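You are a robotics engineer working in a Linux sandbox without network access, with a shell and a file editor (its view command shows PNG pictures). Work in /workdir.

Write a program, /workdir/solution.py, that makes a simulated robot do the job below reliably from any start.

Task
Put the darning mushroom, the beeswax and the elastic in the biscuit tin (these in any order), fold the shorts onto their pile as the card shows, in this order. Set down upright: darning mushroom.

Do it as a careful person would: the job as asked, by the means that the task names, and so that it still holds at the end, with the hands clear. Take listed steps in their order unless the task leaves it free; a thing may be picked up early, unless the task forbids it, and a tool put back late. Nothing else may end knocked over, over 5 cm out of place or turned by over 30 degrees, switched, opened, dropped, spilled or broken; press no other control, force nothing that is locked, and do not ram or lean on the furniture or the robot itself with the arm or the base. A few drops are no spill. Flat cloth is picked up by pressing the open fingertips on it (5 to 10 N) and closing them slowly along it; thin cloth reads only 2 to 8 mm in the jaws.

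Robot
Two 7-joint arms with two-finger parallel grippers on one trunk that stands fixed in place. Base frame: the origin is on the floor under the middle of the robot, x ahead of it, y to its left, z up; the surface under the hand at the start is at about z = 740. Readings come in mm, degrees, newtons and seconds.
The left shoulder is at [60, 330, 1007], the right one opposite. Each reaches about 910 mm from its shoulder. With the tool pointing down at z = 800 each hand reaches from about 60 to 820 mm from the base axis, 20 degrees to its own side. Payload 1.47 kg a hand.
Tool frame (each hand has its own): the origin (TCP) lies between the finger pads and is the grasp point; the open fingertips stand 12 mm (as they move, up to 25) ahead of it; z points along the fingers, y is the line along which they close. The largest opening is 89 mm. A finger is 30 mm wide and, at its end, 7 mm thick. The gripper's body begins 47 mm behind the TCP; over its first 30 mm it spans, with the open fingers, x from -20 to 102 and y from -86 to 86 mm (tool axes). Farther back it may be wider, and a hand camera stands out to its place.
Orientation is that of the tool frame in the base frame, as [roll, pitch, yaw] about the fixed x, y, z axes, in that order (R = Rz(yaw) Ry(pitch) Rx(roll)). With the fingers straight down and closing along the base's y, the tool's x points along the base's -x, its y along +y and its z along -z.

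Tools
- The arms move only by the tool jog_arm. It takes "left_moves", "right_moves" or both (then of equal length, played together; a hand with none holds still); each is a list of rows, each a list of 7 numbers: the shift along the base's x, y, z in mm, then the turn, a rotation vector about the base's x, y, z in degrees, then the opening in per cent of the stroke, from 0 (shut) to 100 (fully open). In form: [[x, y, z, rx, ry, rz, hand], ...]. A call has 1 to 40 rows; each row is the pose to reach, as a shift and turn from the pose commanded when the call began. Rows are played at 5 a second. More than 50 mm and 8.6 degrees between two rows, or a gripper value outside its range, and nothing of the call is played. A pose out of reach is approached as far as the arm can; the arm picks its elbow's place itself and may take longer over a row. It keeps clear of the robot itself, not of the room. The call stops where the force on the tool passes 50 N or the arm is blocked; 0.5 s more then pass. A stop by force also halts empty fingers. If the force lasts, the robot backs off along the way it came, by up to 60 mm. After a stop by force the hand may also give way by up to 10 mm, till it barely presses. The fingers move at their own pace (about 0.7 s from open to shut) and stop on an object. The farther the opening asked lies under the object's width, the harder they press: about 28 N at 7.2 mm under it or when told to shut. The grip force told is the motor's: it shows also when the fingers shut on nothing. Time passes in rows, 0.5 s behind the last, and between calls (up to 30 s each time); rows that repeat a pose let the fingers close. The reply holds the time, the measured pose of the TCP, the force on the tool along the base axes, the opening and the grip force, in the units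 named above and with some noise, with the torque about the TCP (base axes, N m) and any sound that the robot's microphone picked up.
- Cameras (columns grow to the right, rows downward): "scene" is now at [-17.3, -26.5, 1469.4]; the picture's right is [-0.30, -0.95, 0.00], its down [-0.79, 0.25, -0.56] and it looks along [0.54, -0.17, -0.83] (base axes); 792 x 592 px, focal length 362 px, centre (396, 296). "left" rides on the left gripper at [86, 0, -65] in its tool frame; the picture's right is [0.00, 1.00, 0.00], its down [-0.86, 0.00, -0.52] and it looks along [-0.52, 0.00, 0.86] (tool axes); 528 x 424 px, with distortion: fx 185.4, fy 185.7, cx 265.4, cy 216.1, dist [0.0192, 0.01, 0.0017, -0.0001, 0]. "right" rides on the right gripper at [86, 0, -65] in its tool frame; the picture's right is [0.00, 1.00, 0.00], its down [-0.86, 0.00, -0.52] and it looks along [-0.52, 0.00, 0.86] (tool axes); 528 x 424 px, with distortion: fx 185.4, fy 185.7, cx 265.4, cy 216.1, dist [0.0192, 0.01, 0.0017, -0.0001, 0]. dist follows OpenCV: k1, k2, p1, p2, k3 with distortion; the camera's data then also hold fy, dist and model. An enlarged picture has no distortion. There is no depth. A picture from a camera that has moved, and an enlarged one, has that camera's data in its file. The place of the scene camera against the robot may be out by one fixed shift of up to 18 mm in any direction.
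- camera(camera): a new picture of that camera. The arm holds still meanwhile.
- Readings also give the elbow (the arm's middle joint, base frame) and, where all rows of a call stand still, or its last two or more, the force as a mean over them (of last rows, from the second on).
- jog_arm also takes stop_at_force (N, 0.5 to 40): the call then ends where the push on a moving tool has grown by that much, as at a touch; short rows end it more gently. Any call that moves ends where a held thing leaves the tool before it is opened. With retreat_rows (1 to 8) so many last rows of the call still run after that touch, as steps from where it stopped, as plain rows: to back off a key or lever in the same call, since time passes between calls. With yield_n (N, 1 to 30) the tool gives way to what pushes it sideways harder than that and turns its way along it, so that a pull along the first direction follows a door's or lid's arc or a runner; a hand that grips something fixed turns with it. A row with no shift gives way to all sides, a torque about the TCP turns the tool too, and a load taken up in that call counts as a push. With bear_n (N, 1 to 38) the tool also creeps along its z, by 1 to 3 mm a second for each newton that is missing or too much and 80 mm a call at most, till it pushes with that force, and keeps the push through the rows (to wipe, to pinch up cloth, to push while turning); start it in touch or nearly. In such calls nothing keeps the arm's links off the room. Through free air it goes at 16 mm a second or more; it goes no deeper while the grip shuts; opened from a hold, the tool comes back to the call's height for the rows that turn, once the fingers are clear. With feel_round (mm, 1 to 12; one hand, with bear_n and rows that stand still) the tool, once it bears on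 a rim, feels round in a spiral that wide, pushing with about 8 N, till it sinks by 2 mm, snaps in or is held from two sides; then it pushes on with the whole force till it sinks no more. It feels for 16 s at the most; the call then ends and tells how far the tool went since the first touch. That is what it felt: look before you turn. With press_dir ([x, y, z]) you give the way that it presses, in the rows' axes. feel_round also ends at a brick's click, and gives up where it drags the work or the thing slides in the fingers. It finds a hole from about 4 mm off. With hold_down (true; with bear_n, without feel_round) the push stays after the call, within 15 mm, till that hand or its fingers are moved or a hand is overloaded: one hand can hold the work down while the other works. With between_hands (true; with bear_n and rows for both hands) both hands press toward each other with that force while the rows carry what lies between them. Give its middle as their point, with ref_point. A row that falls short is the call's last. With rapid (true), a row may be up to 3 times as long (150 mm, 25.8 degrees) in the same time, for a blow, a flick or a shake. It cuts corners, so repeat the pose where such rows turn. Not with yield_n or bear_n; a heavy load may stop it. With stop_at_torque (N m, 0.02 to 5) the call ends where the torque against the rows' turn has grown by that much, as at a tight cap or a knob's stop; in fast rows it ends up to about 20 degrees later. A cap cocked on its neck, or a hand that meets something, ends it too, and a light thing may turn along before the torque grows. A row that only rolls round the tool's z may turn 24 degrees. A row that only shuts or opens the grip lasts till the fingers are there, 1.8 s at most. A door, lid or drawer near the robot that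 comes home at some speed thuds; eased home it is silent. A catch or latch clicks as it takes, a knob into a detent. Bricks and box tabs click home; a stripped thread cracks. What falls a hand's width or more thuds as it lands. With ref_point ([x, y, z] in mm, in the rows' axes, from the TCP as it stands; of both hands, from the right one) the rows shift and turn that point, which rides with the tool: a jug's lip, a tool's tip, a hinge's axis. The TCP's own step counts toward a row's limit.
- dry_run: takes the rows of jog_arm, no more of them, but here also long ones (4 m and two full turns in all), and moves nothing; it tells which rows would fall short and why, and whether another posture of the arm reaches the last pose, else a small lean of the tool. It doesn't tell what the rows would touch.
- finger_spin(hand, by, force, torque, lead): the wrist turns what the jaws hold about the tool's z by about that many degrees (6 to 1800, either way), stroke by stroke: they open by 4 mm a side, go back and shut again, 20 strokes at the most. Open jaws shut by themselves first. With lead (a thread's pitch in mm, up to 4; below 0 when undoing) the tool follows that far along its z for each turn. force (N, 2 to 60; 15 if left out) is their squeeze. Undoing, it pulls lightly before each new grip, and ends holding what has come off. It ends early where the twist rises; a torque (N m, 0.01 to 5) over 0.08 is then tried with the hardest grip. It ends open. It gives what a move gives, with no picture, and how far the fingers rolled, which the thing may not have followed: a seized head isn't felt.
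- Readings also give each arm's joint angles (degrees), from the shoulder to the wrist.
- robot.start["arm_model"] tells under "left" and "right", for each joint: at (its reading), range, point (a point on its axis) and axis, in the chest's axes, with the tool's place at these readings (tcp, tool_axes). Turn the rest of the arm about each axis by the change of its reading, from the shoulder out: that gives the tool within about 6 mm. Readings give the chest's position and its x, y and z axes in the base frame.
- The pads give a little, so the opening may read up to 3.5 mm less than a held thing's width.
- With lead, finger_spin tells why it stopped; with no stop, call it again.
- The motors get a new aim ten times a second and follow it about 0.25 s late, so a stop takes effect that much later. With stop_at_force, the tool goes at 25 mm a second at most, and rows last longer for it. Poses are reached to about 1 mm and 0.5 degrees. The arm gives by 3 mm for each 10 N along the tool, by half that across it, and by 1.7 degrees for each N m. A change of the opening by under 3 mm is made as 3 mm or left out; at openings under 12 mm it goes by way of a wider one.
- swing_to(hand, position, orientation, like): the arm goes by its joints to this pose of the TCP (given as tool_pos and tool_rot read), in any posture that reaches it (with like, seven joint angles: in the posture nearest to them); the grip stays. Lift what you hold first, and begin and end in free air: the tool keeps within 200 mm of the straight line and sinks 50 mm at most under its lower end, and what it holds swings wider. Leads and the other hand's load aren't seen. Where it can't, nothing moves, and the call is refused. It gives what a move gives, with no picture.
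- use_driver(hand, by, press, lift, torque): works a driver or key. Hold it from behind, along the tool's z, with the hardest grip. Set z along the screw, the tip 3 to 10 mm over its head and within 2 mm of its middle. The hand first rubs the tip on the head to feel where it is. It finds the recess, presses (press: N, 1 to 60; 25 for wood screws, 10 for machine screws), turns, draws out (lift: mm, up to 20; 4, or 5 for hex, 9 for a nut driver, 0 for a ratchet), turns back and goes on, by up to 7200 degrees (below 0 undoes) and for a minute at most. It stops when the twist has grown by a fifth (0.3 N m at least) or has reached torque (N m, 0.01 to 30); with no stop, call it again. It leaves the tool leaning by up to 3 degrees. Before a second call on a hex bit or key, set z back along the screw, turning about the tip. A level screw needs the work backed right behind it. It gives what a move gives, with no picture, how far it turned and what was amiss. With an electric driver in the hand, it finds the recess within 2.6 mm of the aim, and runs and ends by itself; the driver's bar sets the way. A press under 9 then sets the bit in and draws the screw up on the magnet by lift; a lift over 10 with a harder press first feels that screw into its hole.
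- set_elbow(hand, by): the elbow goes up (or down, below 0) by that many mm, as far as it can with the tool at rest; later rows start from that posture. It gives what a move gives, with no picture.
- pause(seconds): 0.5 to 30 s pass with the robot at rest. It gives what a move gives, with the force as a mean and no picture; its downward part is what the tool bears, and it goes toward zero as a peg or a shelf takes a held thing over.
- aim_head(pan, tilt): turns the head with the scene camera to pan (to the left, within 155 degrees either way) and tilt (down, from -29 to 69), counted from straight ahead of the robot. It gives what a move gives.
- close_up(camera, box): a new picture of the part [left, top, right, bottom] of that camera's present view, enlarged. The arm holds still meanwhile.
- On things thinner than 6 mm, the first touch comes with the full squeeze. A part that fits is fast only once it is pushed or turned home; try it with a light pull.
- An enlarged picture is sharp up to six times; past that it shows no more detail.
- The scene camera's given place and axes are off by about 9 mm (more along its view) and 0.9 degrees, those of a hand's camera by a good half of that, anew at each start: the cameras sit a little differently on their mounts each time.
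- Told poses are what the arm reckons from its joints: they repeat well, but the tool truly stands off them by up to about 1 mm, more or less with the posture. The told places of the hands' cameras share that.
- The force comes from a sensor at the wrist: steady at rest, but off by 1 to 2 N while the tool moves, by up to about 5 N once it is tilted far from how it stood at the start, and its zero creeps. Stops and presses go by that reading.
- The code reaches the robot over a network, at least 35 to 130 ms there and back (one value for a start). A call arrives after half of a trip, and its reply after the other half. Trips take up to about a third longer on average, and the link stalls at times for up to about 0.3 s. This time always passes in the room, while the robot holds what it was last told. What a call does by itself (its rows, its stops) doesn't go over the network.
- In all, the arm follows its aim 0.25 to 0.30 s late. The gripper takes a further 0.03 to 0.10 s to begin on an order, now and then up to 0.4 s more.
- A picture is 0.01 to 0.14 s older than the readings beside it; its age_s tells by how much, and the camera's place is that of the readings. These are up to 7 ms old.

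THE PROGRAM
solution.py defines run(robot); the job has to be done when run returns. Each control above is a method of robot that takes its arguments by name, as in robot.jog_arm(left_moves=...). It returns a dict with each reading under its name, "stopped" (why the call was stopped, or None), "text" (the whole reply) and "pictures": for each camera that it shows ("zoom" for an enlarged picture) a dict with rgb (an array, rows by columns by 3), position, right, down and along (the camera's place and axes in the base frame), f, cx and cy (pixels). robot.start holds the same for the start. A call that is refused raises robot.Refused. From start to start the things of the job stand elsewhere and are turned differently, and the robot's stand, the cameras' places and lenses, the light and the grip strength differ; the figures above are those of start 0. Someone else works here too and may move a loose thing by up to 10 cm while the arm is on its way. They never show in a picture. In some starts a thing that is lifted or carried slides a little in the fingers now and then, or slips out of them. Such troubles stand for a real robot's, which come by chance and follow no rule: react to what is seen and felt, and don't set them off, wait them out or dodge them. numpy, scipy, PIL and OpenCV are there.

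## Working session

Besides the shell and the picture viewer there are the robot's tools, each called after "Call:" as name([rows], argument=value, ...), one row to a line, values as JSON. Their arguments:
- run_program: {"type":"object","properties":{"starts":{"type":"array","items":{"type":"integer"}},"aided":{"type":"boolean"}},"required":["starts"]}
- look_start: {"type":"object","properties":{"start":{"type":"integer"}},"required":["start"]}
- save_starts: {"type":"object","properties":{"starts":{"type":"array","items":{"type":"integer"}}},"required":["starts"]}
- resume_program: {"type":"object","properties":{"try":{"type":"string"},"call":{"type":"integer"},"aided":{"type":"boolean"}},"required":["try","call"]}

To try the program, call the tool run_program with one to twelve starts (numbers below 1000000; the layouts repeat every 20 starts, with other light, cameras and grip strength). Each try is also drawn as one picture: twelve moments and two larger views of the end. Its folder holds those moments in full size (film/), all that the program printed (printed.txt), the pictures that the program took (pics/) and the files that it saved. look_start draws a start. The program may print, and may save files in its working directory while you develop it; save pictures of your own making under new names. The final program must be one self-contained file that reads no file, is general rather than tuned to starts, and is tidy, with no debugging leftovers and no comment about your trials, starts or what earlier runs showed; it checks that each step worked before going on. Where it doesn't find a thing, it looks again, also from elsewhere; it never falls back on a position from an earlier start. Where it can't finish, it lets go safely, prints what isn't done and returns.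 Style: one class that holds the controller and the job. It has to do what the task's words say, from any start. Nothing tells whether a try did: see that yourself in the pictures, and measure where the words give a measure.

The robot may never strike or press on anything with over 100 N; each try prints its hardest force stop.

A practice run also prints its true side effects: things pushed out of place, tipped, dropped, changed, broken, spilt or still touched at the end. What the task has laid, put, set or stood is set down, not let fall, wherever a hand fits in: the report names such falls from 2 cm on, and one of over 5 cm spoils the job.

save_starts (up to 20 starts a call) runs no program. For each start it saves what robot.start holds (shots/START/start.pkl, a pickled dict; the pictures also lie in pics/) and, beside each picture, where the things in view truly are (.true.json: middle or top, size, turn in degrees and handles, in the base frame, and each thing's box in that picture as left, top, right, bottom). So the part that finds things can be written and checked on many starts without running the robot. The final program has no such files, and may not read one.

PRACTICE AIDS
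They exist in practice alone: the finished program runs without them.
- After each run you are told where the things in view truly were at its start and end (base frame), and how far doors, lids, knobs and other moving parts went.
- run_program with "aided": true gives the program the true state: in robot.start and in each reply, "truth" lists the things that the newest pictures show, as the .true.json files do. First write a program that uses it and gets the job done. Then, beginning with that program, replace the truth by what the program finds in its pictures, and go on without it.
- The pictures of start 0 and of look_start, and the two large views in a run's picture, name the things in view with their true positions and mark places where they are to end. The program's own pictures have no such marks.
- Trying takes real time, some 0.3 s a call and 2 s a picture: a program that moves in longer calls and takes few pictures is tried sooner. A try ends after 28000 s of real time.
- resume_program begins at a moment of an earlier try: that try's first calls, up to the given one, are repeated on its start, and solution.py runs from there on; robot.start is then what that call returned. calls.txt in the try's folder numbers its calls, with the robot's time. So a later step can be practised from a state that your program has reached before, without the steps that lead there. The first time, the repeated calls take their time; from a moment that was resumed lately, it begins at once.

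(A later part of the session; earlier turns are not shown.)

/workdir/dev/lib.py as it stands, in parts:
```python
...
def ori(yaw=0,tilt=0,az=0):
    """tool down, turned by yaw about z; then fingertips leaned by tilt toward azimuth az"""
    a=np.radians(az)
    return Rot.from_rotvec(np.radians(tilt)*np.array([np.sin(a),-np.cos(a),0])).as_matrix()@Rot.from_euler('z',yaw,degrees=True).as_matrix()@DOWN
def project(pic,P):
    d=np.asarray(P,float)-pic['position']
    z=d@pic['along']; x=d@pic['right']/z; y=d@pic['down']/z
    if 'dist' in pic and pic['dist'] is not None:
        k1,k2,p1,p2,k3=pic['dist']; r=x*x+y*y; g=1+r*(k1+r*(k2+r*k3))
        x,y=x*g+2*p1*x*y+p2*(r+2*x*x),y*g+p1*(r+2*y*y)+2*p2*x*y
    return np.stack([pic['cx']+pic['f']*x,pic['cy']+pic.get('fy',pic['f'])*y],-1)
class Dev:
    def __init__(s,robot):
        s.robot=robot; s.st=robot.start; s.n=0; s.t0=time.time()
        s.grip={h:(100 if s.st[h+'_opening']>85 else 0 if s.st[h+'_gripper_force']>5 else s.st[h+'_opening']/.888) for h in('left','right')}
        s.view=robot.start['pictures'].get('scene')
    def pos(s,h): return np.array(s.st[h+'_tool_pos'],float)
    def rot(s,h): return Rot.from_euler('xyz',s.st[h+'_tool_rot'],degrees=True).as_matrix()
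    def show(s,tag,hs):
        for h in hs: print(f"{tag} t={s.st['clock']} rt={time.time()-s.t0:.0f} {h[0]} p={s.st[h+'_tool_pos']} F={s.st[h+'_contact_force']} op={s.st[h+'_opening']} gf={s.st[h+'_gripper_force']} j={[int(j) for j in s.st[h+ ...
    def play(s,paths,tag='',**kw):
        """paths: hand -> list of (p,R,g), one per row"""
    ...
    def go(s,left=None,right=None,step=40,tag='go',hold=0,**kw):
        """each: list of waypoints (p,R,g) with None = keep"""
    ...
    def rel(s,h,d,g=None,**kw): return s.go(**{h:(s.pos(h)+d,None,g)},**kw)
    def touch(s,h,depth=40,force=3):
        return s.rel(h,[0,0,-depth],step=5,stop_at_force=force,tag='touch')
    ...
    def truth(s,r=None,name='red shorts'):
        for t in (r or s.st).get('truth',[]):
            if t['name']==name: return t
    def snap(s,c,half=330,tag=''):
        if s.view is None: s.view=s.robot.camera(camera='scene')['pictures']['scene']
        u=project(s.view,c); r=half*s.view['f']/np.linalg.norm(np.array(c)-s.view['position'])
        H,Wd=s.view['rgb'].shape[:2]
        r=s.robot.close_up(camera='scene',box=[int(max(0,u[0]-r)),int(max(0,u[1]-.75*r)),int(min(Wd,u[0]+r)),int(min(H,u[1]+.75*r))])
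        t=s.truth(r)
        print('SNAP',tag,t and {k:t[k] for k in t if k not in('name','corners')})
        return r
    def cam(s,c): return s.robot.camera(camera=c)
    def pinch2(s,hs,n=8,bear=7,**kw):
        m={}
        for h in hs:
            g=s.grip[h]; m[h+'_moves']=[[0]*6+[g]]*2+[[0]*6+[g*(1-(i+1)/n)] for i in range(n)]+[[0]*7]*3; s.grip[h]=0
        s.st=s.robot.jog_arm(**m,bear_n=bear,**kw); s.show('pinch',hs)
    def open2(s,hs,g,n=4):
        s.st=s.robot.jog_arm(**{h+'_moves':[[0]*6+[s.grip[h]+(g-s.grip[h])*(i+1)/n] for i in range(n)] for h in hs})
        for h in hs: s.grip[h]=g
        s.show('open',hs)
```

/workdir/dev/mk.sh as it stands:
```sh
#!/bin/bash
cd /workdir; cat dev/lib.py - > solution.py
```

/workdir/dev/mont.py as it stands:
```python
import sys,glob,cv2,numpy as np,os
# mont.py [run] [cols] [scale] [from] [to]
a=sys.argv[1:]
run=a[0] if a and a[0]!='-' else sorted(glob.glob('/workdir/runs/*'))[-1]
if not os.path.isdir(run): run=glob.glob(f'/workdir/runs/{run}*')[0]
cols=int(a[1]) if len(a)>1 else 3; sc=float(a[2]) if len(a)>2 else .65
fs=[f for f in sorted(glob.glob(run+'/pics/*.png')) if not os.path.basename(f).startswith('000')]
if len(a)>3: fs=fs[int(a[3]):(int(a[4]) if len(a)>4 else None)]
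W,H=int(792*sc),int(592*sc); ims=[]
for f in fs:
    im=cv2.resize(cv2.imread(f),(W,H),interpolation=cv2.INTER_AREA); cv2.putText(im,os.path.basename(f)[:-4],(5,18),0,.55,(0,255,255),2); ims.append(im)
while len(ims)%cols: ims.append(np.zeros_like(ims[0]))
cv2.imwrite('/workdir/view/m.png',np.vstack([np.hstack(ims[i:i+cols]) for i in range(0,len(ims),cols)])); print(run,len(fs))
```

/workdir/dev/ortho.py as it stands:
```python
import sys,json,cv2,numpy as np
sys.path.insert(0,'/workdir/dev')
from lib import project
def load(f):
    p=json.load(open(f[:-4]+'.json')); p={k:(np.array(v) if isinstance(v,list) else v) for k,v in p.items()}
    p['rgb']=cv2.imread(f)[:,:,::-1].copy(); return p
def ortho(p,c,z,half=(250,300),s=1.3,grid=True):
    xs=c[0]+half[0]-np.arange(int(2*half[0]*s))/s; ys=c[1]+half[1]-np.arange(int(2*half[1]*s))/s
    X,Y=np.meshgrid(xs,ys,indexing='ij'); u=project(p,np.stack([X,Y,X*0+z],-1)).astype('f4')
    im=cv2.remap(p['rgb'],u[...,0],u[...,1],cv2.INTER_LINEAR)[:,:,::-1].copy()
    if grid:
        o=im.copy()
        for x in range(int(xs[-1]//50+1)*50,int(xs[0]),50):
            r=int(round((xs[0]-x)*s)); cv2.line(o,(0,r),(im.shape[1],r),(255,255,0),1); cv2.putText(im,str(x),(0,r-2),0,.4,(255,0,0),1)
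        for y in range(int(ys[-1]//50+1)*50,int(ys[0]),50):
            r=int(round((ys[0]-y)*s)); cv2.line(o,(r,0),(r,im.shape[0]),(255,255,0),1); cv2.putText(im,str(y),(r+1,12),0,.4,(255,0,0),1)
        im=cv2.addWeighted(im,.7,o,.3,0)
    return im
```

Call:
resume_program(try="004_start13", call=12, aided=true)

```text
start 13: the program ran to its end; ended at 39 s after 10 calls; force stops 0; side effects: none; picture: runs/005_start13/film.png
truly, at the start (base frame, mm): darning mushroom middle [368.0, 395.0, 768.0], turned 82.0 degrees; biscuit tin top [595.0, 255.0, 744.0], turned -90.0 degrees; beeswax middle [451.0, 305.0, 750.0], turned 122.0 degrees; elastic middle [339.0, 233.0, 753.0], turned 135.0 degrees; red shorts middle [559.0, -130.0, 743.0], its own corners (two of the hem, then the upper outer ends) [[378.0, 110.0, 748.0], [378.0, -370.0, 748.0], [742.0, -278.0, 748.0], [741.0, 15.0, 752.0]], the middle of its top edge [742.0, -130.0, 742.0], 100% lying open; biscuit tin middle [595.0, 255.0, 757.0], turned -90.0 degrees
truly, at the end (base frame, mm): darning mushroom middle [368.0, 395.0, 768.0], turned 82.0 degrees; biscuit tin top [595.0, 255.0, 744.0], turned -90.0 degrees; beeswax middle [451.0, 305.0, 750.0], turned 122.0 degrees; elastic middle [339.0, 233.0, 753.0], turned 135.0 degrees; red shorts middle [533.0, -77.0, 746.0], its own corners (two of the hem, then the upper outer ends) [[365.0, -223.0, 749.0], [360.0, -215.0, 742.0], [714.0, -99.0, 744.0], [712.0, -98.0, 766.0]], the middle of its top edge [706.0, 40.0, 754.0], 52% lying open; folded red shorts middle [606.0, -533.0, 763.0], turned -114.0 degrees; folded red shorts middle [599.0, -519.0, 747.0], turned -117.0 degrees; biscuit tin middle [595.0, 255.0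, 757.0], turned -90.0 degrees
go t=22.9 rt=14 l p=[373.4, -88.6, 932.5] F=[0.3, -0.1, -0.6] op=2.3 gf=27.1 j=[86, 6, -37, 119, 17, 46, -136] 
go t=22.9 rt=14 r p=[685.6, -19.2, 861.6] F=[-0.3, -0.1, -0.3] op=2.7 gf=26.8 j=[23, 39, 6, 84, -20, 40, -138] 
SNAP  {'centre': [530.0, -47.0, 774.0], 'top_z': 921.0, 'own_corners': [[352.0, -95.0, 909.0], [359.0, -215.0, 746.0], [714.0, -98.0, 746.0], [706.0, -19.0, 841.0]], 'lies_open': 0.53, 'neck': [706.0, 47.0, 742.0]}
go t=26.1 rt=28 l p=[380.6, -197.3, 782.0] F=[0.8, 0.1, -0.4] op=2.3 gf=26.9 j=[76, 35, -20, 108, 57, 27, -164] 
go t=26.1 rt=28 r p=[690.5, -82.7, 781.8] F=[-1.5, -0.3, 3.0] op=2.7 gf=26.5 j=[19, 42, 3, 94, -21, 26, -140] 
SNAP  {'centre': [532.0, -75.0, 747.0], 'top_z': 780.0, 'own_corners': [[360.0, -208.0, 760.0], [360.0, -215.0, 742.0], [714.0, -99.0, 742.0], [711.0, -82.0, 761.0]], 'lies_open': 0.5, 'neck': [706.0, 40.0, 754.0]}
open t=33.4 rt=53 l p=[380.6, -196.8, 781.8] F=[-0.2, -0.2, -0.1] op=35.7 gf=0.1 j=[75, 35, -20, 107, 57, 27, -164] 
open t=33.4 rt=53 r p=[690.3, -82.9, 780.2] F=[0.0, -0.1, 0.1] op=35.3 gf=0.1 j=[19, 42, 3, 94, -21, 26, -140] 
go t=38.7 rt=60 l p=[299.5, 450.3, 999.3] F=[-0.3, -0.2, 0.0] op=35.7 gf=0.1 j=[44, -70, -43, 143, -40, 97, -160] 
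go t=38.7 rt=60 r p=[449.9, -550.5, 999.6] F=[0.1, -0.2, -0.2] op=35.3 gf=0.0 j=[-15, -5, -13, 117, -1, 67, -158] 
SNAP  {'centre': [533.0, -77.0, 746.0], 'top_z': 769.0, 'own_corners': [[365.0, -223.0, 749.0], [360.0, -215.0, 742.0], [714.0, -99.0, 744.0], [712.0, -98.0, 766.0]], 'lies_open': 0.52, 'neck': [706.0, 40.0, 754.0]}
```

```bash
cd /workdir; python3 dev/mont.py
```

```text
/workdir/runs/005_start13 7
```

View /workdir/view/m.png

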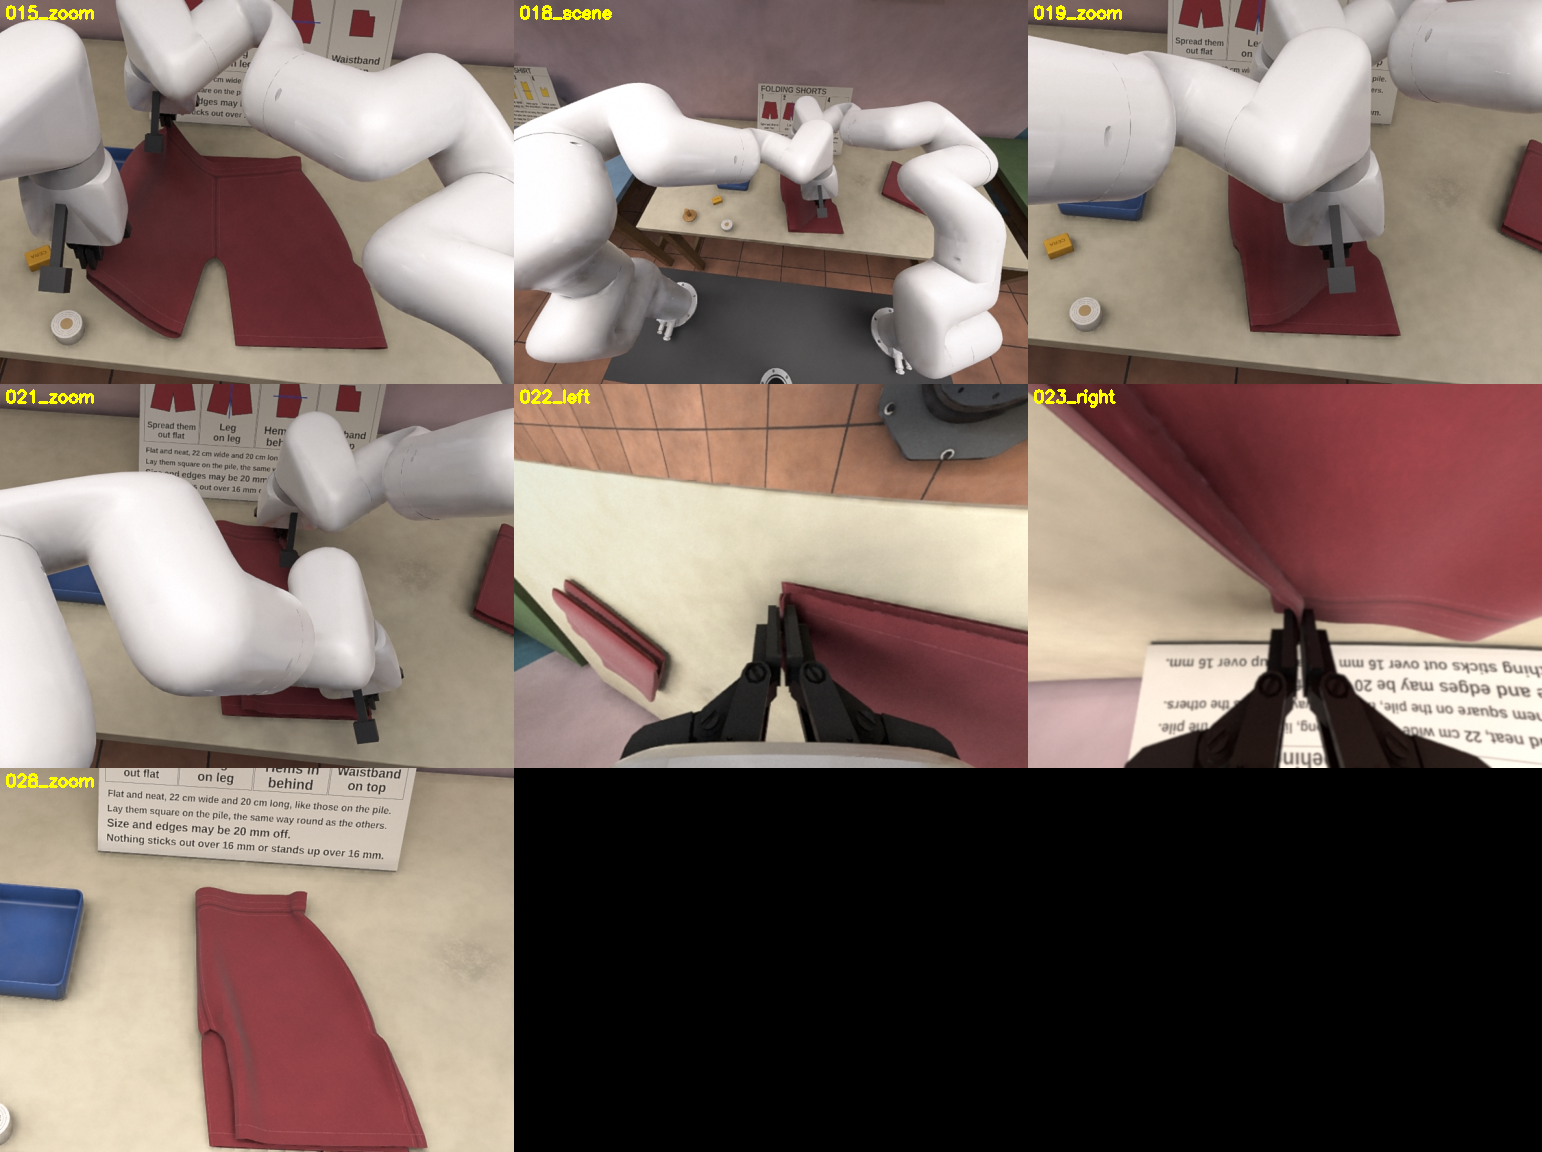

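```bash
cd /workdir; tail -3 runs/005_start13/calls.txt; dev/mk.sh <<'E'
def run(robot):
    d=Dev(robot); C=(540,-80,800)
    d.go(right=[((505,-80,880),ori(-86),60),((505,-80,785),)])
    d.touch('right')
    d.pinch2(['right'],bear=8)
    d.snap(C,250)
    d.rel('right',[0,0,60],step=15); d.snap(C,280)
    d.rel('right',[0,0,70],step=15); d.snap((540,-80,850),280)
    d.rel('right',[0,0,110],step=15); d.snap((540,-80,900),280)
    d.go(left=((480,200,900),ori(90,70,-90)))
    d.cam('left')
    d.go(right=[((610,-80,1000),),((610,-80,975),),((560,-80,900),),((500,-80,840),),((440,-80,795),)],step=15)
    d.snap(C,280); d.cam('left')
    d.rel('right',[-20,0,-17],step=10)
    d.open2(['right'],50)
    d.go(right=[(d.pos('right')+[0,0,60],),((450,-500,1000),ori(-60))])
    d.snap(C,200); d.cam('left')
E
```

```text
20 33.4 s jog_arm
21 38.7 s jog_arm
22 38.8 s close_up
```

Call:
resume_program(try="005_start13", call=22, aided=true)

```text
start 13: the program ran to its end; ended at 75 s after 21 calls; force stops 0; side effects: none; picture: runs/006_start13/film.png
truly, at the start (base frame, mm): darning mushroom middle [368.0, 395.0, 768.0], turned 82.0 degrees; biscuit tin top [595.0, 255.0, 744.0], turned -90.0 degrees; beeswax middle [451.0, 305.0, 750.0], turned 122.0 degrees; elastic middle [339.0, 233.0, 753.0], turned 135.0 degrees; red shorts middle [559.0, -130.0, 743.0], its own corners (two of the hem, then the upper outer ends) [[378.0, 110.0, 748.0], [378.0, -370.0, 748.0], [742.0, -278.0, 748.0], [741.0, 15.0, 752.0]], the middle of its top edge [742.0, -130.0, 742.0], 100% lying open; biscuit tin middle [595.0, 255.0, 757.0], turned -90.0 degrees
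truly, at the end (base frame, mm): darning mushroom middle [368.0, 395.0, 768.0], turned 82.0 degrees; beeswax middle [451.0, 305.0, 750.0], turned 122.0 degrees; elastic middle [339.0, 233.0, 753.0], turned 135.0 degrees; red shorts middle [494.0, -80.0, 752.0], its own corners (two of the hem, then the upper outer ends) [[523.0, -204.0, 741.0], [556.0, -186.0, 744.0], [585.0, -121.0, 742.0], [606.0, -128.0, 748.0]], the middle of its top edge [619.0, 14.0, 753.0], 32% lying open; biscuit tin middle [595.0, 255.0, 757.0], turned -90.0 degrees; folded red shorts middle [606.0, -533.0, 763.0], turned -114.0 degrees; folded red shorts middle [599.0, -519.0, 747.0], turned -117.0 degrees
ouch t=45.4 rt=6 r p=[505.8, -79.1, 767.4] F=[-0.2, -0.2, 2.3] op=53.5 gf=0.2 j=[14, 26, 15, 118, -11, 36, -57] stopped in row 6 (right hand): the force on the tool changed by as muc
pinch t=50.1 rt=27 r p=[506.8, -78.1, 769.9] F=[-1.0, 0.7, 8.6] op=8.0 gf=27.3 j=[14, 26, 15, 118, -11, 36, -57] 
SNAP  {'centre': [530.0, -78.0, 748.0], 'top_z': 789.0, 'own_corners': [[378.0, -212.0, 751.0], [369.0, -209.0, 742.0], [701.0, -103.0, 744.0], [689.0, -111.0, 765.0]], 'lies_open': 0.47, 'neck': [694.0, 25.0, 764.0]}
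go t=52.7 rt=39 r p=[504.6, -79.4, 825.1] F=[0.2, 0.1, -0.8] op=7.1 gf=25.3 j=[12, 19, 17, 117, -7, 44, -59] 
SNAP  {'centre': [527.0, -81.0, 761.0], 'top_z': 822.0, 'own_corners': [[404.0, -217.0, 747.0], [394.0, -213.0, 742.0], [681.0, -113.0, 744.0], [668.0, -127.0, 759.0]], 'lies_open': 0.42, 'neck': [678.0, 16.0, 761.0]}
go t=54.5 rt=48 r p=[504.7, -79.3, 895.0] F=[0.1, 0.0, -1.4] op=7.1 gf=24.9 j=[11, 13, 18, 113, -4, 54, -61] 
SNAP  {'centre': [522.0, -81.0, 799.0], 'top_z': 889.0, 'own_corners': [[473.0, -208.0, 744.0], [466.0, -202.0, 742.0], [623.0, -122.0, 743.0], [614.0, -135.0, 755.0]], 'lies_open': 0.25, 'neck': [636.0, 8.0, 756.0]}
go t=57.0 rt=59 r p=[504.7, -79.1, 1004.2] F=[0.0, 0.0, -1.6] op=7.1 gf=25.3 j=[11, 7, 19, 102, -2, 71, -63] 
SNAP  {'centre': [503.0, -78.0, 896.0], 'top_z': 998.0, 'own_corners': [[497.0, -174.0, 829.0], [504.0, -159.0, 811.0], [499.0, -117.0, 783.0], [525.0, -120.0, 801.0]], 'lies_open': 0.12, 'neck': [540.0, -4.0, 784.0]}
go t=61.0 rt=73 l p=[479.7, 199.8, 899.8] F=[-0.4, -0.3, 0.1] op=35.7 gf=0.0 j=[94, -57, -100, 135, 18, 43, -111] 
go t=67.4 rt=95 r p=[440.3, -80.1, 795.0] F=[0.7, 0.1, -0.2] op=7.1 gf=25.0 j=[13, 14, 19, 131, -8, 35, -54] 
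SNAP  {'centre': [504.0, -80.0, 754.0], 'top_z': 802.0, 'own_corners': [[528.0, -203.0, 741.0], [562.0, -184.0, 744.0], [594.0, -121.0, 742.0], [617.0, -127.0, 750.0]], 'lies_open': 0.31, 'neck': [628.0, 14.0, 755.0]}
go t=69.0 rt=103 r p=[421.6, -79.7, 779.9] F=[1.6, -0.4, 3.4] op=7.1 gf=25.2 j=[14, 14, 19, 135, -9, 31, -52] 
open t=70.7 rt=110 r p=[420.1, -80.5, 777.9] F=[-0.2, -0.2, 0.1] op=44.3 gf=0.0 j=[14, 14, 19, 135, -9, 31, -52] 
go t=74.4 rt=114 r p=[449.7, -500.2, 1000.3] F=[0.1, -0.1, -0.1] op=44.3 gf=0.1 j=[-8, -9, -14, 121, -2, 67, -141] 
SNAP  {'centre': [494.0, -80.0, 752.0], 'top_z': 787.0, 'own_corners': [[523.0, -204.0, 741.0], [556.0, -186.0, 744.0], [585.0, -121.0, 742.0], [606.0, -128.0, 748.0]], 'lies_open': 0.32, 'neck': [619.0, 14.0, 753.0]}
```

```bash
cd /workdir; python3 dev/mont.py
```

```text
/workdir/runs/006_start13 11
```

View /workdir/view/m.png

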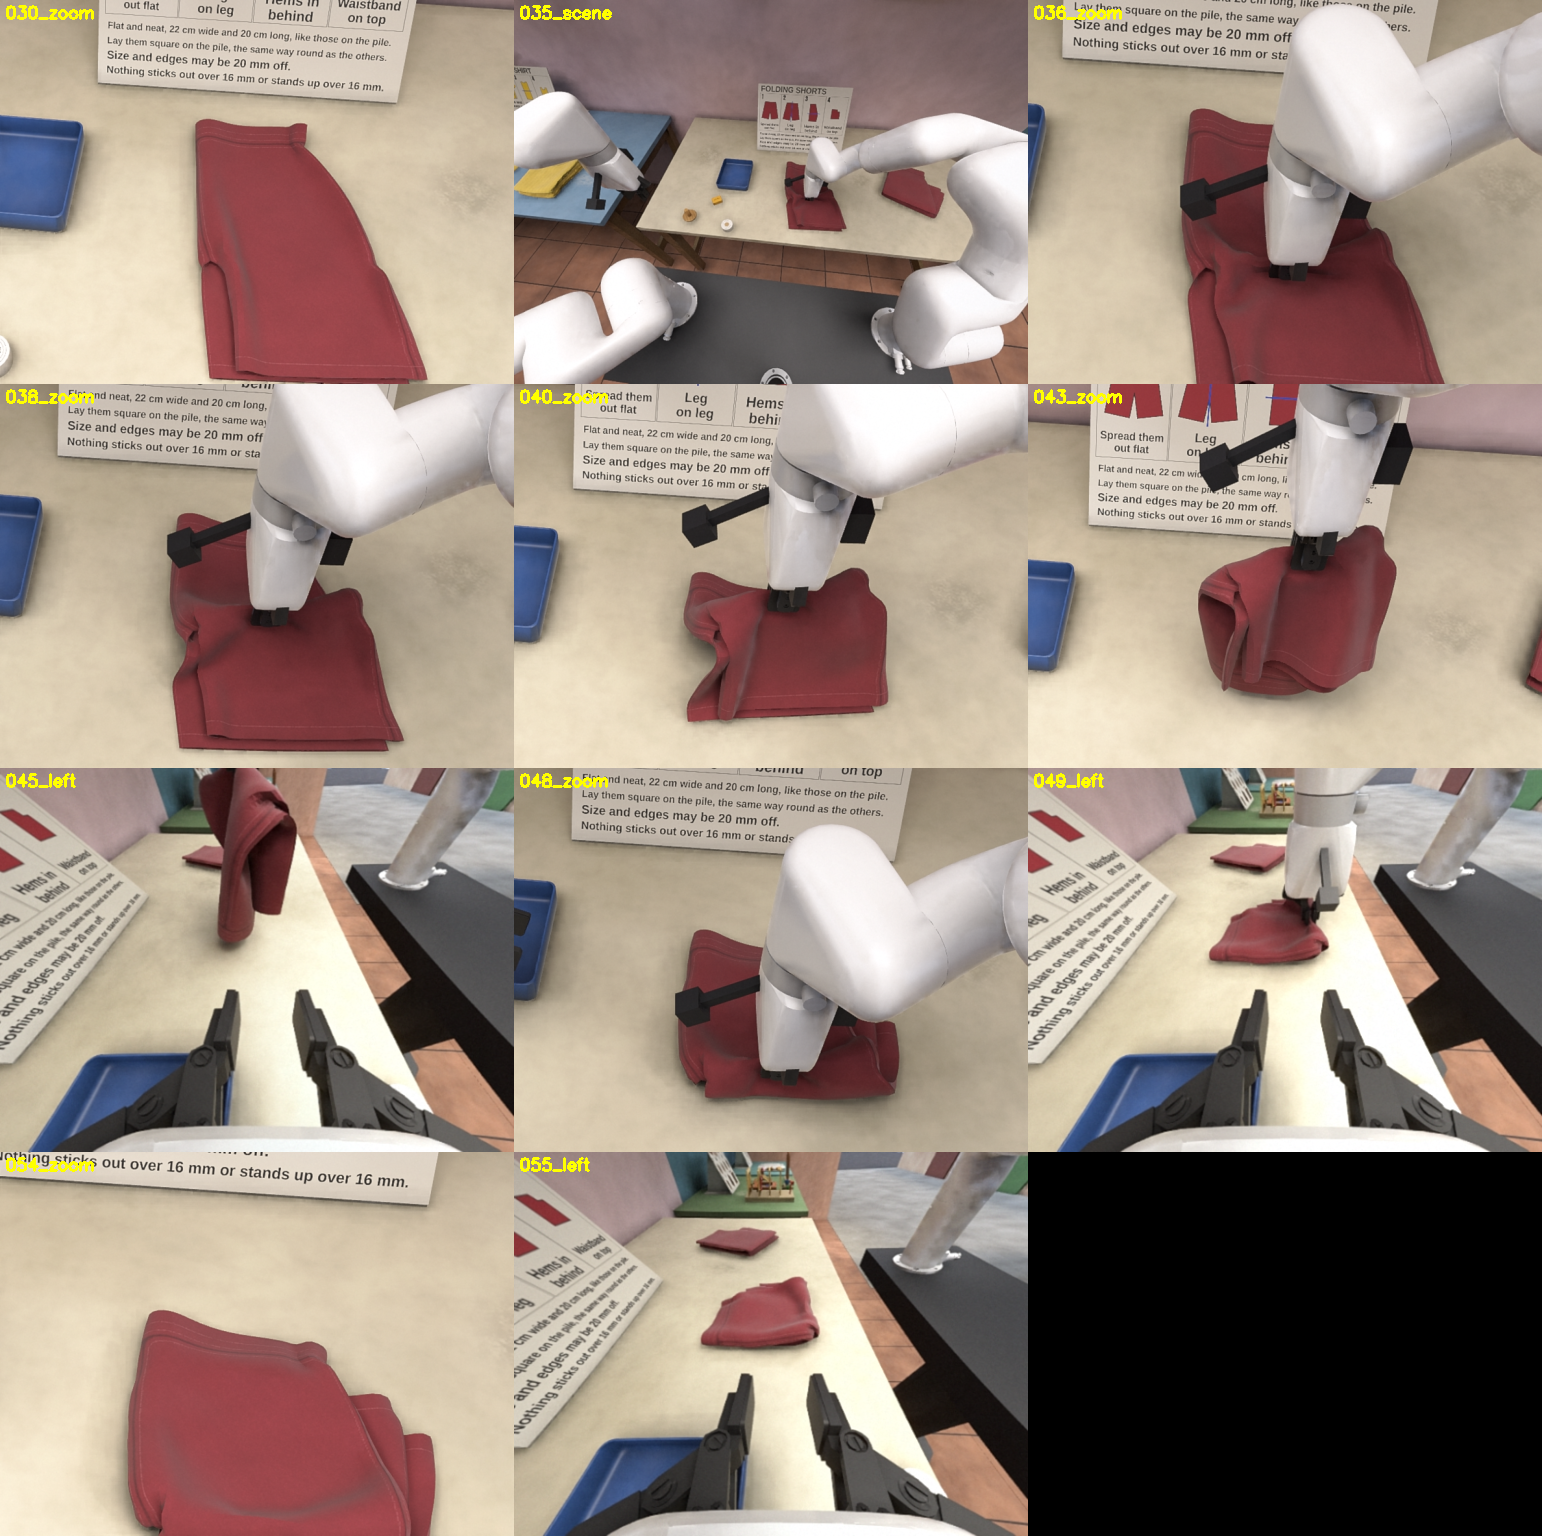

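```bash
cd /workdir; tail -1 runs/006_start13/calls.txt; dev/mk.sh <<'E'
def run(robot):
    d=Dev(robot); C=(500,-80,760)
    d.snap(C,190)
    d.go(left=((480,60,830),ori(90,60,-90),100)); d.cam('left')
    d.go(left=((480,200,900),ori(90,70,-90)))
    for y in (-10,-80,-150):
        d.go(right=((420,y,830),ori(0),60))
        d.touch('right',70,5)
        d.st=robot.jog_arm(right_moves=[[0]*6+[60]]*6,bear_n=20); d.show('press',['right'])
        d.rel('right',[0,0,70])
        d.snap(C,190)
    d.go(right=((450,-500,1000),ori(-60)))
    d.snap(C,190)
    d.go(left=((480,60,830),ori(90,60,-90),100)); d.cam('left')
E
```

```text
43 74.7 s camera
```

Call:
resume_program(try="006_start13", call=43, aided=true)

```text
start 13: the program ran to its end; ended at 110 s after 24 calls; force stops 0; side effects: none; picture: runs/007_start13/film.png
truly, at the start (base frame, mm): darning mushroom middle [368.0, 395.0, 768.0], turned 82.0 degrees; biscuit tin top [595.0, 255.0, 744.0], turned -90.0 degrees; beeswax middle [451.0, 305.0, 750.0], turned 122.0 degrees; elastic middle [339.0, 233.0, 753.0], turned 135.0 degrees; red shorts middle [559.0, -130.0, 743.0], its own corners (two of the hem, then the upper outer ends) [[378.0, 110.0, 748.0], [378.0, -370.0, 748.0], [742.0, -278.0, 748.0], [741.0, 15.0, 752.0]], the middle of its top edge [742.0, -130.0, 742.0], 100% lying open; biscuit tin middle [595.0, 255.0, 757.0], turned -90.0 degrees
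truly, at the end (base frame, mm): darning mushroom middle [368.0, 395.0, 768.0], turned 82.0 degrees; beeswax middle [451.0, 305.0, 750.0], turned 122.0 degrees; elastic middle [339.0, 233.0, 753.0], turned 135.0 degrees; red shorts middle [492.0, -78.0, 751.0], its own corners (two of the hem, then the upper outer ends) [[515.0, -203.0, 741.0], [548.0, -191.0, 746.0], [589.0, -119.0, 742.0], [609.0, -126.0, 748.0]], the middle of its top edge [620.0, 16.0, 754.0], 34% lying open; biscuit tin middle [595.0, 255.0, 757.0], turned -90.0 degrees; folded red shorts middle [606.0, -533.0, 763.0], turned -114.0 degrees; folded red shorts middle [599.0, -519.0, 747.0], turned -117.0 degrees; card middle [880.0, -24.0, 873.0], turned -89.0 degrees
j=[26, 23, 14, 125, -11, 32, -130] 
go t=88.7 rt=25 r p=[419.9, -11.3, 826.3] F=[0.1, -0.2, 0.0] op=53.5 gf=0.0 j=[23, 14, 18, 124, -7, 41, -133] stopped in row 2 (right hand): the held thing left the tool; the comma
SNAP  {'centre': [492.0, -74.0, 751.0], 'top_z': 784.0, 'own_corners': [[512.0, -200.0, 741.0], [546.0, -187.0, 746.0], [584.0, -119.0, 742.0], [605.0, -126.0, 748.0]], 'lies_open': 0.33, 'neck': [621.0, 16.0, 753.0]}
go t=91.0 rt=28 r p=[419.6, -78.9, 829.6] F=[-0.1, 0.2, 0.0] op=53.5 gf=0.1 j=[18, 6, 16, 134, -3, 39, -142] 
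touch t=94.4 rt=34 r p=[421.6, -78.6, 773.6] F=[0.4, 0.1, 2.6] op=53.5 gf=0.5 j=[18, 15, 15, 135, -8, 30, -139] stopped in row 14 (right hand): the force on the tool changed by as mu
press t=96.3 rt=41 r p=[422.4, -76.9, 769.5] F=[-3.4, -1.1, 20.2] op=56.1 gf=5.6 j=[19, 16, 15, 134, -9, 29, -138] 
go t=97.4 rt=45 r p=[419.5, -78.9, 830.0] F=[0.1, 0.1, 0.2] op=53.5 gf=0.1 j=[16, 6, 18, 134, -3, 39, -142] stopped in row 2 (right hand): the held thing left the tool; the comma
SNAP  {'centre': [492.0, -74.0, 751.0], 'top_z': 782.0, 'own_corners': [[512.0, -200.0, 741.0], [546.0, -187.0, 745.0], [585.0, -119.0, 742.0], [606.0, -126.0, 748.0]], 'lies_open': 0.33, 'neck': [622.0, 16.0, 753.0]}
go t=98.7 rt=46 r p=[419.8, -150.7, 829.9] F=[-0.4, 0.1, 0.0] op=53.5 gf=0.0 j=[11, 0, 14, 141, 0, 37, -153] 
touch t=102.1 rt=52 r p=[420.6, -150.1, 771.1] F=[-0.1, -0.2, 3.5] op=53.5 gf=0.0 j=[11, 10, 14, 143, -5, 27, -149] stopped in row 14 (right hand): the force on the tool changed by as mu
press t=104.0 rt=60 r p=[423.4, -147.7, 764.5] F=[-2.5, 0.3, 18.1] op=56.7 gf=6.5 j=[12, 11, 13, 142, -7, 25, -148] 
go t=105.1 rt=64 r p=[419.6, -150.9, 824.9] F=[0.2, 0.1, -0.1] op=53.5 gf=0.2 j=[10, 1, 15, 142, 0, 36, -152] stopped in row 2 (right hand): the held thing left the tool; the comma
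SNAP  {'centre': [492.0, -78.0, 751.0], 'top_z': 776.0, 'own_corners': [[515.0, -203.0, 741.0], [548.0, -191.0, 746.0], [589.0, -119.0, 742.0], [609.0, -126.0, 748.0]], 'lies_open': 0.34, 'neck': [620.0, 16.0, 754.0]}
go t=107.9 rt=67 r p=[450.1, -500.4, 999.8] F=[0.1, 0.0, 0.1] op=53.5 gf=0.0 j=[-13, -9, -9, 121, -1, 67, -142] 
SNAP  {'centre': [492.0, -78.0, 751.0], 'top_z': 776.0, 'own_corners': [[515.0, -203.0, 741.0], [548.0, -191.0, 746.0], [589.0, -119.0, 742.0], [609.0, -126.0, 748.0]], 'lies_open': 0.34, 'neck': [620.0, 16.0, 754.0]}
go t=109.6 rt=69 l p=[480.9, 60.5, 829.4] F=[0.1, 0.0, -0.2] op=88.8 gf=0.1 j=[123, -58, -106, 136, 18, 16, -106]
```

```bash
cd /workdir; python3 dev/mont.py - 2 0.8 ; cat > dev/pick.py <<'E'
import sys,glob,cv2,numpy as np,os
# pick.py run cols scale idx...
a=sys.argv[1:]
run=sorted(glob.glob('/workdir/runs/*'))[-1] if a[0]=='-' else glob.glob(f'/workdir/runs/{a[0]}*')[0]
fs=[f for f in sorted(glob.glob(run+'/pics/*.png')) if not os.path.basename(f).startswith('000')]
cols=int(a[1]); sc=float(a[2]); W,H=int(792*sc),int(592*sc); ims=[]
print([os.path.basename(f)[:-4] for f in fs])
for i in a[3:]:
    f=fs[int(i)]; im=cv2.resize(cv2.imread(f),(W,H),interpolation=cv2.INTER_AREA); cv2.putText(im,os.path.basename(f)[:-4],(5,18),0,.55,(0,255,255),2); ims.append(im)
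while len(ims)%cols: ims.append(np.zeros_like(ims[0]))
cv2.imwrite('/workdir/view/m.png',np.vstack([np.hstack(ims[i:i+cols]) for i in range(0,len(ims),cols)]))
E
python3 dev/pick.py - 2 0.75 -7 -6 -2 -1
```

```text
/workdir/runs/007_start13 9
['058_left', '059_scene', '060_zoom', '062_left', '070_zoom', '076_zoom', '082_zoom', '085_zoom', '087_left']
```

View /workdir/view/m.png

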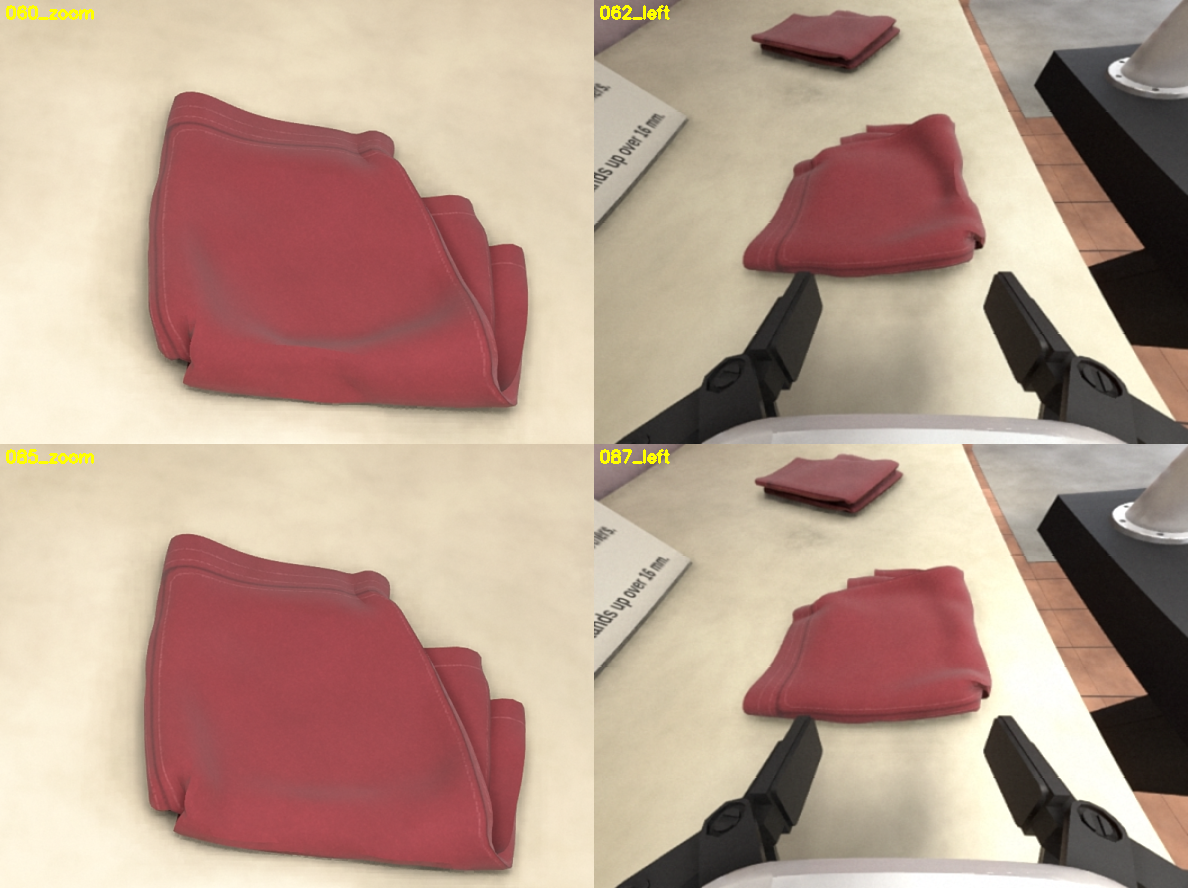

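```bash
cd /workdir; python3 - <<'E'
s=open('dev/lib.py').read()
s=s.replace("""        for h in hs: print(f"{tag}""","""        for h in hs:
          if s.verbose or (s.st['stopped'] and tag!='touch'): print(f"{tag}""")
s=s.replace("class Dev:\n","class Dev:\n    verbose=False\n")
s=s.replace("""print('SNAP',tag,t and {k:t[k] for k in t if k not in('name','corners')})""","""s.say(tag,r)""")
s+='''    def say(s,tag,r=None):
        t=s.truth(r)
        if t: print(tag,f"t={s.st['clock']} c={[int(x) for x in t['centre']]} top={t['top_z']:.0f}",[[int(x) for x in c] for c in t['own_corners']],'neck',[int(x) for x in t['neck']],s.st['left_opening'],s.st['right_opening'])
    def pat(s,h,xy,R,g,z0,force=20,rows=3):
        s.go(**{h:((*xy,z0),R,g)})
        s.touch(h,60,4)
        s.st=s.robot.jog_arm(**{h+'_moves':[[0]*6+[g]]*rows},bear_n=force)
        z=s.pos(h)[2]
        for _ in range(2):
            if not s.go(**{h:((*xy,z0),)},tag='touch')['stopped']: break
        return z
    def top(s,c,yaw=0,z=1000):
        R=ori(yaw,-12,yaw); s.go(right=(np.array([c[0],c[1],z])+40*np.array([np.cos(np.radians(yaw)),np.sin(np.radians(yaw)),0]),R,100))
        p=s.cam('right')['pictures']['right']; u=project(p,[c[0],c[1],750]); 
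        r=s.robot.close_up(camera='right',box=[int(u[0]-150),int(max(0,u[1]-125)),int(u[0]+150),int(u[1]+115)]); s.say('top',r)
Z=np.array([0,0,1.])
def unit(a): return np.array([np.cos(np.radians(a)),np.sin(np.radians(a)),0])
def right_half(t):
    hem,w=np.array(t['own_corners'][1]),np.array(t['own_corners'][2]); dd=w-hem
    yaw=np.degrees(np.arctan2(dd[1],dd[0])-np.arctan2(92,364)); U,V=unit(yaw),unit(yaw+90)
    o=(hem+240*V+w-364*U+148*V)/2; o[2]=0
    return o,yaw,U,V
'''
open('dev/lib.py','w').write(s)
E
cat > dev/f1.py <<'E'
def fold1(d,yf=-40,hr=228,wr=128,hend=222,wend=133):
    t=d.truth(d.cam('scene')); o,yaw,U,V=right_half(t); C=(o[0]+150,yf,780)
    H=o+30*U+237*V; W=o+342*U+146*V
    tilt=np.clip((np.hypot(W[0]-60,W[1]+330)-690)/4,10,38); RW=ori(yaw,tilt,yaw); W=W-22*RW[:,2]*[1,1,0]
    d.go(left=(H+830*Z,ori(yaw),50),right=(W+830*Z,RW,50))
    d.go(left=(H+775*Z,),right=(W+778*Z,))
    d.touch('left'); d.touch('right')
    d.pinch2(['left','right'],press_dir=[0,0,-1])
    dx=-50
    def at(o,U,V,a,u,r0,rz,R):
        a=np.radians(a); return (o+u*U+r0*np.cos(a)*V+(744+rz*np.sin(a))*Z-23*R[:,2],R)
    L=[];R=[]; RL=ori(yaw)
    for a,f in ((12,.25),(25,.55),(40,.85),(55,1),(70,1),(90,1)):
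        oo=o+15*V+f*np.array([dx,yf+15-o[1]-15,0])
        L.append(at(oo,U,V,a,30,222,hr,RL)); R.append(at(oo,U,V,a,342,131,wr,RW))
    d.go(left=L,right=R,step=25)
    t=d.truth(d.snap(C,380,'apex')); o,yaw,U,V=right_half(t); print(o,yaw)
    L=[];R=[]; RW=ori(yaw,tilt,yaw)
    for a in (105,120,135,150,165,176):
        L.append(at(o,U,V,a,30,hend,hr-5,ori(yaw,15*(a-90)/90,-90))); R.append(at(o,U,V,a,342,wend,wr,RW))
    L[-1][0][2]=777; R[-1][0][2]=781
    d.go(left=L,right=R,step=20); d.say('down',d.cam('left')); d.cam('right')
    d.open2(['left','right'],35)
    d.go(left=[(d.pos('left')+[0,0,60],),((300,150,950),ori(0)),((300,400,1000),)],right=[(d.pos('right')+[0,0,60],),((o[0]+250,o[1]-120,950),ori(-10)),((o[0]+220,o[1]-120,1000),ori(-10))])
    d.top(o+180*U-110*V,-10)
E
cat dev/f1.py - <<'E' | dev/mk.sh
def run(robot):
    d=Dev(robot); fold1(d)
E
cat > dev/ov.py <<'E'
# ov.py run idx z [idx z ...] : ortho views centred on the picture's middle
import sys,glob,os; sys.path.insert(0,'/workdir/dev')
from ortho import *
a=sys.argv[1:]; ims=[]
for spec in a:
    r,i,z,*rest=spec.split(':'); half=int(rest[0]) if rest else 210
    run=sorted(glob.glob('/workdir/runs/*'))[int(r)] if r[0]=='-' else glob.glob(f'/workdir/runs/{r}*')[0]
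    f=[f for f in sorted(glob.glob(run+'/pics/*.png'))][int(i)]; p=load(f); h,w=p['rgb'].shape[:2]; z=float(z)
    ray=p['along']+p['right']*(w/2-p['cx'])/p['f']+p['down']*(h/2-p['cy'])/p['f']; c=p['position']+ray*(z-p['position'][2])/ray[2]
    im=ortho(p,c,z,(half,half*.85),300/half); im=cv2.resize(im,(510,600)); cv2.putText(im,os.path.basename(run)+' '+os.path.basename(f)[:-4],(5,590),0,.5,(0,255,255),1); ims.append(im)
n=min(3,len(ims))
while len(ims)%n: ims.append(ims[0]*0)
cv2.imwrite('/workdir/view/o.png',np.vstack([np.hstack(ims[i:i+n]) for i in range(0,len(ims),n)]))
E
```

```text
(no output)
```

Call:
run_program(starts=[13,7,17], aided=true)

```text
start 13: the program ran to its end; ended at 31 s after 16 calls; force stops 0; side effects: none; picture: runs/008_start13/film.png
truly, at the start (base frame, mm): darning mushroom middle [368.0, 395.0, 768.0], turned 82.0 degrees; biscuit tin top [595.0, 255.0, 744.0], turned -90.0 degrees; beeswax middle [451.0, 305.0, 750.0], turned 122.0 degrees; elastic middle [339.0, 233.0, 753.0], turned 135.0 degrees; red shorts middle [559.0, -130.0, 743.0], its own corners (two of the hem, then the upper outer ends) [[378.0, 110.0, 748.0], [378.0, -370.0, 748.0], [742.0, -278.0, 748.0], [741.0, 15.0, 752.0]], the middle of its top edge [742.0, -130.0, 742.0], 100% lying open; biscuit tin middle [595.0, 255.0, 757.0], turned -90.0 degrees
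truly, at the end (base frame, mm): darning mushroom middle [368.0, 395.0, 768.0], turned 82.0 degrees; biscuit tin top [595.0, 255.0, 744.0], turned -90.0 degrees; beeswax middle [451.0, 305.0, 750.0], turned 122.0 degrees; elastic middle [339.0, 233.0, 753.0], turned 135.0 degrees; red shorts middle [518.0, -98.0, 747.0], its own corners (two of the hem, then the upper outer ends) [[316.0, -57.0, 762.0], [360.0, -287.0, 746.0], [708.0, -157.0, 747.0], [685.0, -75.0, 786.0]], the middle of its top edge [694.0, -11.0, 742.0], 59% lying open; card middle [880.0, -24.0, 873.0], turned -89.0 degrees; biscuit tin middle [595.0, 255.0, 757.0], turned -90.0 degrees; folded red shorts middle [606.0, -533.0, 763.0], turned -114.0 degrees
apex t=20.5 c=[517, -77, 793] top=980 [[326, -23, 968], [360, -287, 746], [708, -157, 748], [687, -24, 869]] neck [694, -11, 742] 2.3 3.1
[331.81202364 -49.14161225   0.        ] 6.299544608136017
down t=22.3 c=[521, -101, 790] top=971 [[340, -107, 959], [360, -287, 746], [708, -157, 747], [695, -54, 866]] neck [694, -11, 743] 2.3 3.1
top t=30.7 c=[518, -98, 747] top=792 [[316, -57, 762], [360, -287, 746], [708, -157, 747], [685, -75, 786]] neck [694, -11, 742] 31.5 88.8

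start 7: the program ran to its end; ended at 30 s after 16 calls; force stops 0; side effects: none; picture: runs/008_start7/film.png
truly, at the start (base frame, mm): darning mushroom middle [559.0, 373.0, 768.0], turned -109.0 degrees; biscuit tin top [695.0, 205.0, 744.0], turned -90.0 degrees; beeswax middle [507.0, 201.0, 750.0], turned 89.0 degrees; elastic middle [544.0, 119.0, 753.0], turned -4.0 degrees; red shorts middle [659.0, -180.0, 743.0], its own corners (two of the hem, then the upper outer ends) [[478.0, 60.0, 748.0], [478.0, -420.0, 748.0], [842.0, -328.0, 748.0], [841.0, -36.0, 752.0]], the middle of its top edge [842.0, -180.0, 742.0], 100% lying open; biscuit tin middle [695.0, 205.0, 757.0], turned -90.0 degrees
truly, at the end (base frame, mm): darning mushroom middle [559.0, 373.0, 768.0], turned -109.0 degrees; biscuit tin top [695.0, 205.0, 744.0], turned -90.0 degrees; beeswax middle [507.0, 201.0, 750.0], turned 89.0 degrees; elastic middle [544.0, 119.0, 753.0], turned -4.0 degrees; red shorts middle [612.0, -77.0, 748.0], its own corners (two of the hem, then the upper outer ends) [[415.0, 23.0, 765.0], [447.0, -287.0, 746.0], [801.0, -169.0, 747.0], [776.0, -32.0, 782.0]], the middle of its top edge [793.0, -22.0, 742.0], 70% lying open; card middle [991.0, -242.0, 873.0], turned -97.0 degrees; biscuit tin middle [695.0, 205.0, 757.0], turned -90.0 degrees
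apex t=21.3 c=[613, -78, 792] top=980 [[428, -11, 971], [447, -287, 746], [800, -168, 749], [784, -21, 865]] neck [792, -22, 742] 3.0 3.3
[427.01137    -48.18960353   0.        ] 4.44520655871836
down t=23.0 c=[613, -80, 792] top=980 [[427, -11, 970], [447, -287, 746], [800, -168, 749], [784, -26, 864]] neck [792, -22, 742] 3.0 3.3
top t=29.3 c=[612, -77, 748] top=788 [[415, 23, 765], [447, -287, 746], [801, -169, 747], [776, -32, 782]] neck [793, -22, 742] 31.4 88.8

start 17: the program ran to its end; ended at 30 s after 16 calls; force stops 0; side effects: none; picture: runs/008_start17/film.png
truly, at the start (base frame, mm): darning mushroom middle [492.0, 324.0, 768.0], turned 0.0 degrees; biscuit tin top [545.0, 155.0, 744.0], turned -90.0 degrees; beeswax middle [368.0, 285.0, 750.0], turned 178.0 degrees; elastic middle [356.0, 171.0, 753.0], turned 140.0 degrees; red shorts middle [509.0, -230.0, 743.0], its own corners (two of the hem, then the upper outer ends) [[328.0, 10.0, 748.0], [328.0, -470.0, 748.0], [692.0, -378.0, 748.0], [691.0, -86.0, 752.0]], the middle of its top edge [692.0, -230.0, 742.0], 100% lying open; biscuit tin middle [545.0, 155.0, 757.0], turned -90.0 degrees; card middle [800.0, -105.0, 873.0], turned -89.0 degrees
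truly, at the end (base frame, mm): darning mushroom middle [492.0, 324.0, 768.0], turned 0.0 degrees; biscuit tin top [545.0, 155.0, 744.0], turned -90.0 degrees; beeswax middle [368.0, 285.0, 750.0], turned 178.0 degrees; elastic middle [356.0, 171.0, 753.0], turned 140.0 degrees; red shorts middle [463.0, -105.0, 747.0], its own corners (two of the hem, then the upper outer ends) [[264.0, -55.0, 766.0], [295.0, -292.0, 746.0], [650.0, -174.0, 747.0], [629.0, -81.0, 788.0]], the middle of its top edge [640.0, -27.0, 742.0], 60% lying open; card middle [800.0, -105.0, 873.0], turned -89.0 degrees; biscuit tin middle [545.0, 155.0, 757.0], turned -90.0 degrees
apex t=20.3 c=[461, -83, 791] top=980 [[280, -21, 967], [295, -292, 746], [650, -174, 747], [634, -23, 871]] neck [640, -27, 741] 2.0 3.2
[276.77356871 -52.85793358   0.        ] 4.202221974595193
down t=22.2 c=[463, -110, 788] top=968 [[283, -112, 956], [295, -292, 746], [650, -175, 747], [637, -71, 868]] neck [640, -28, 742] 2.0 3.2
top t=29.6 c=[463, -105, 747] top=795 [[264, -55, 766], [295, -292, 746], [650, -174, 747], [629, -81, 788]] neck [640, -27, 742] 31.2 88.8
```

```bash
cd /workdir; python3 dev/ov.py -3:-1:748:230 -2:-1:748:230 -1:-1:748:230
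```

```text
(no output)
```

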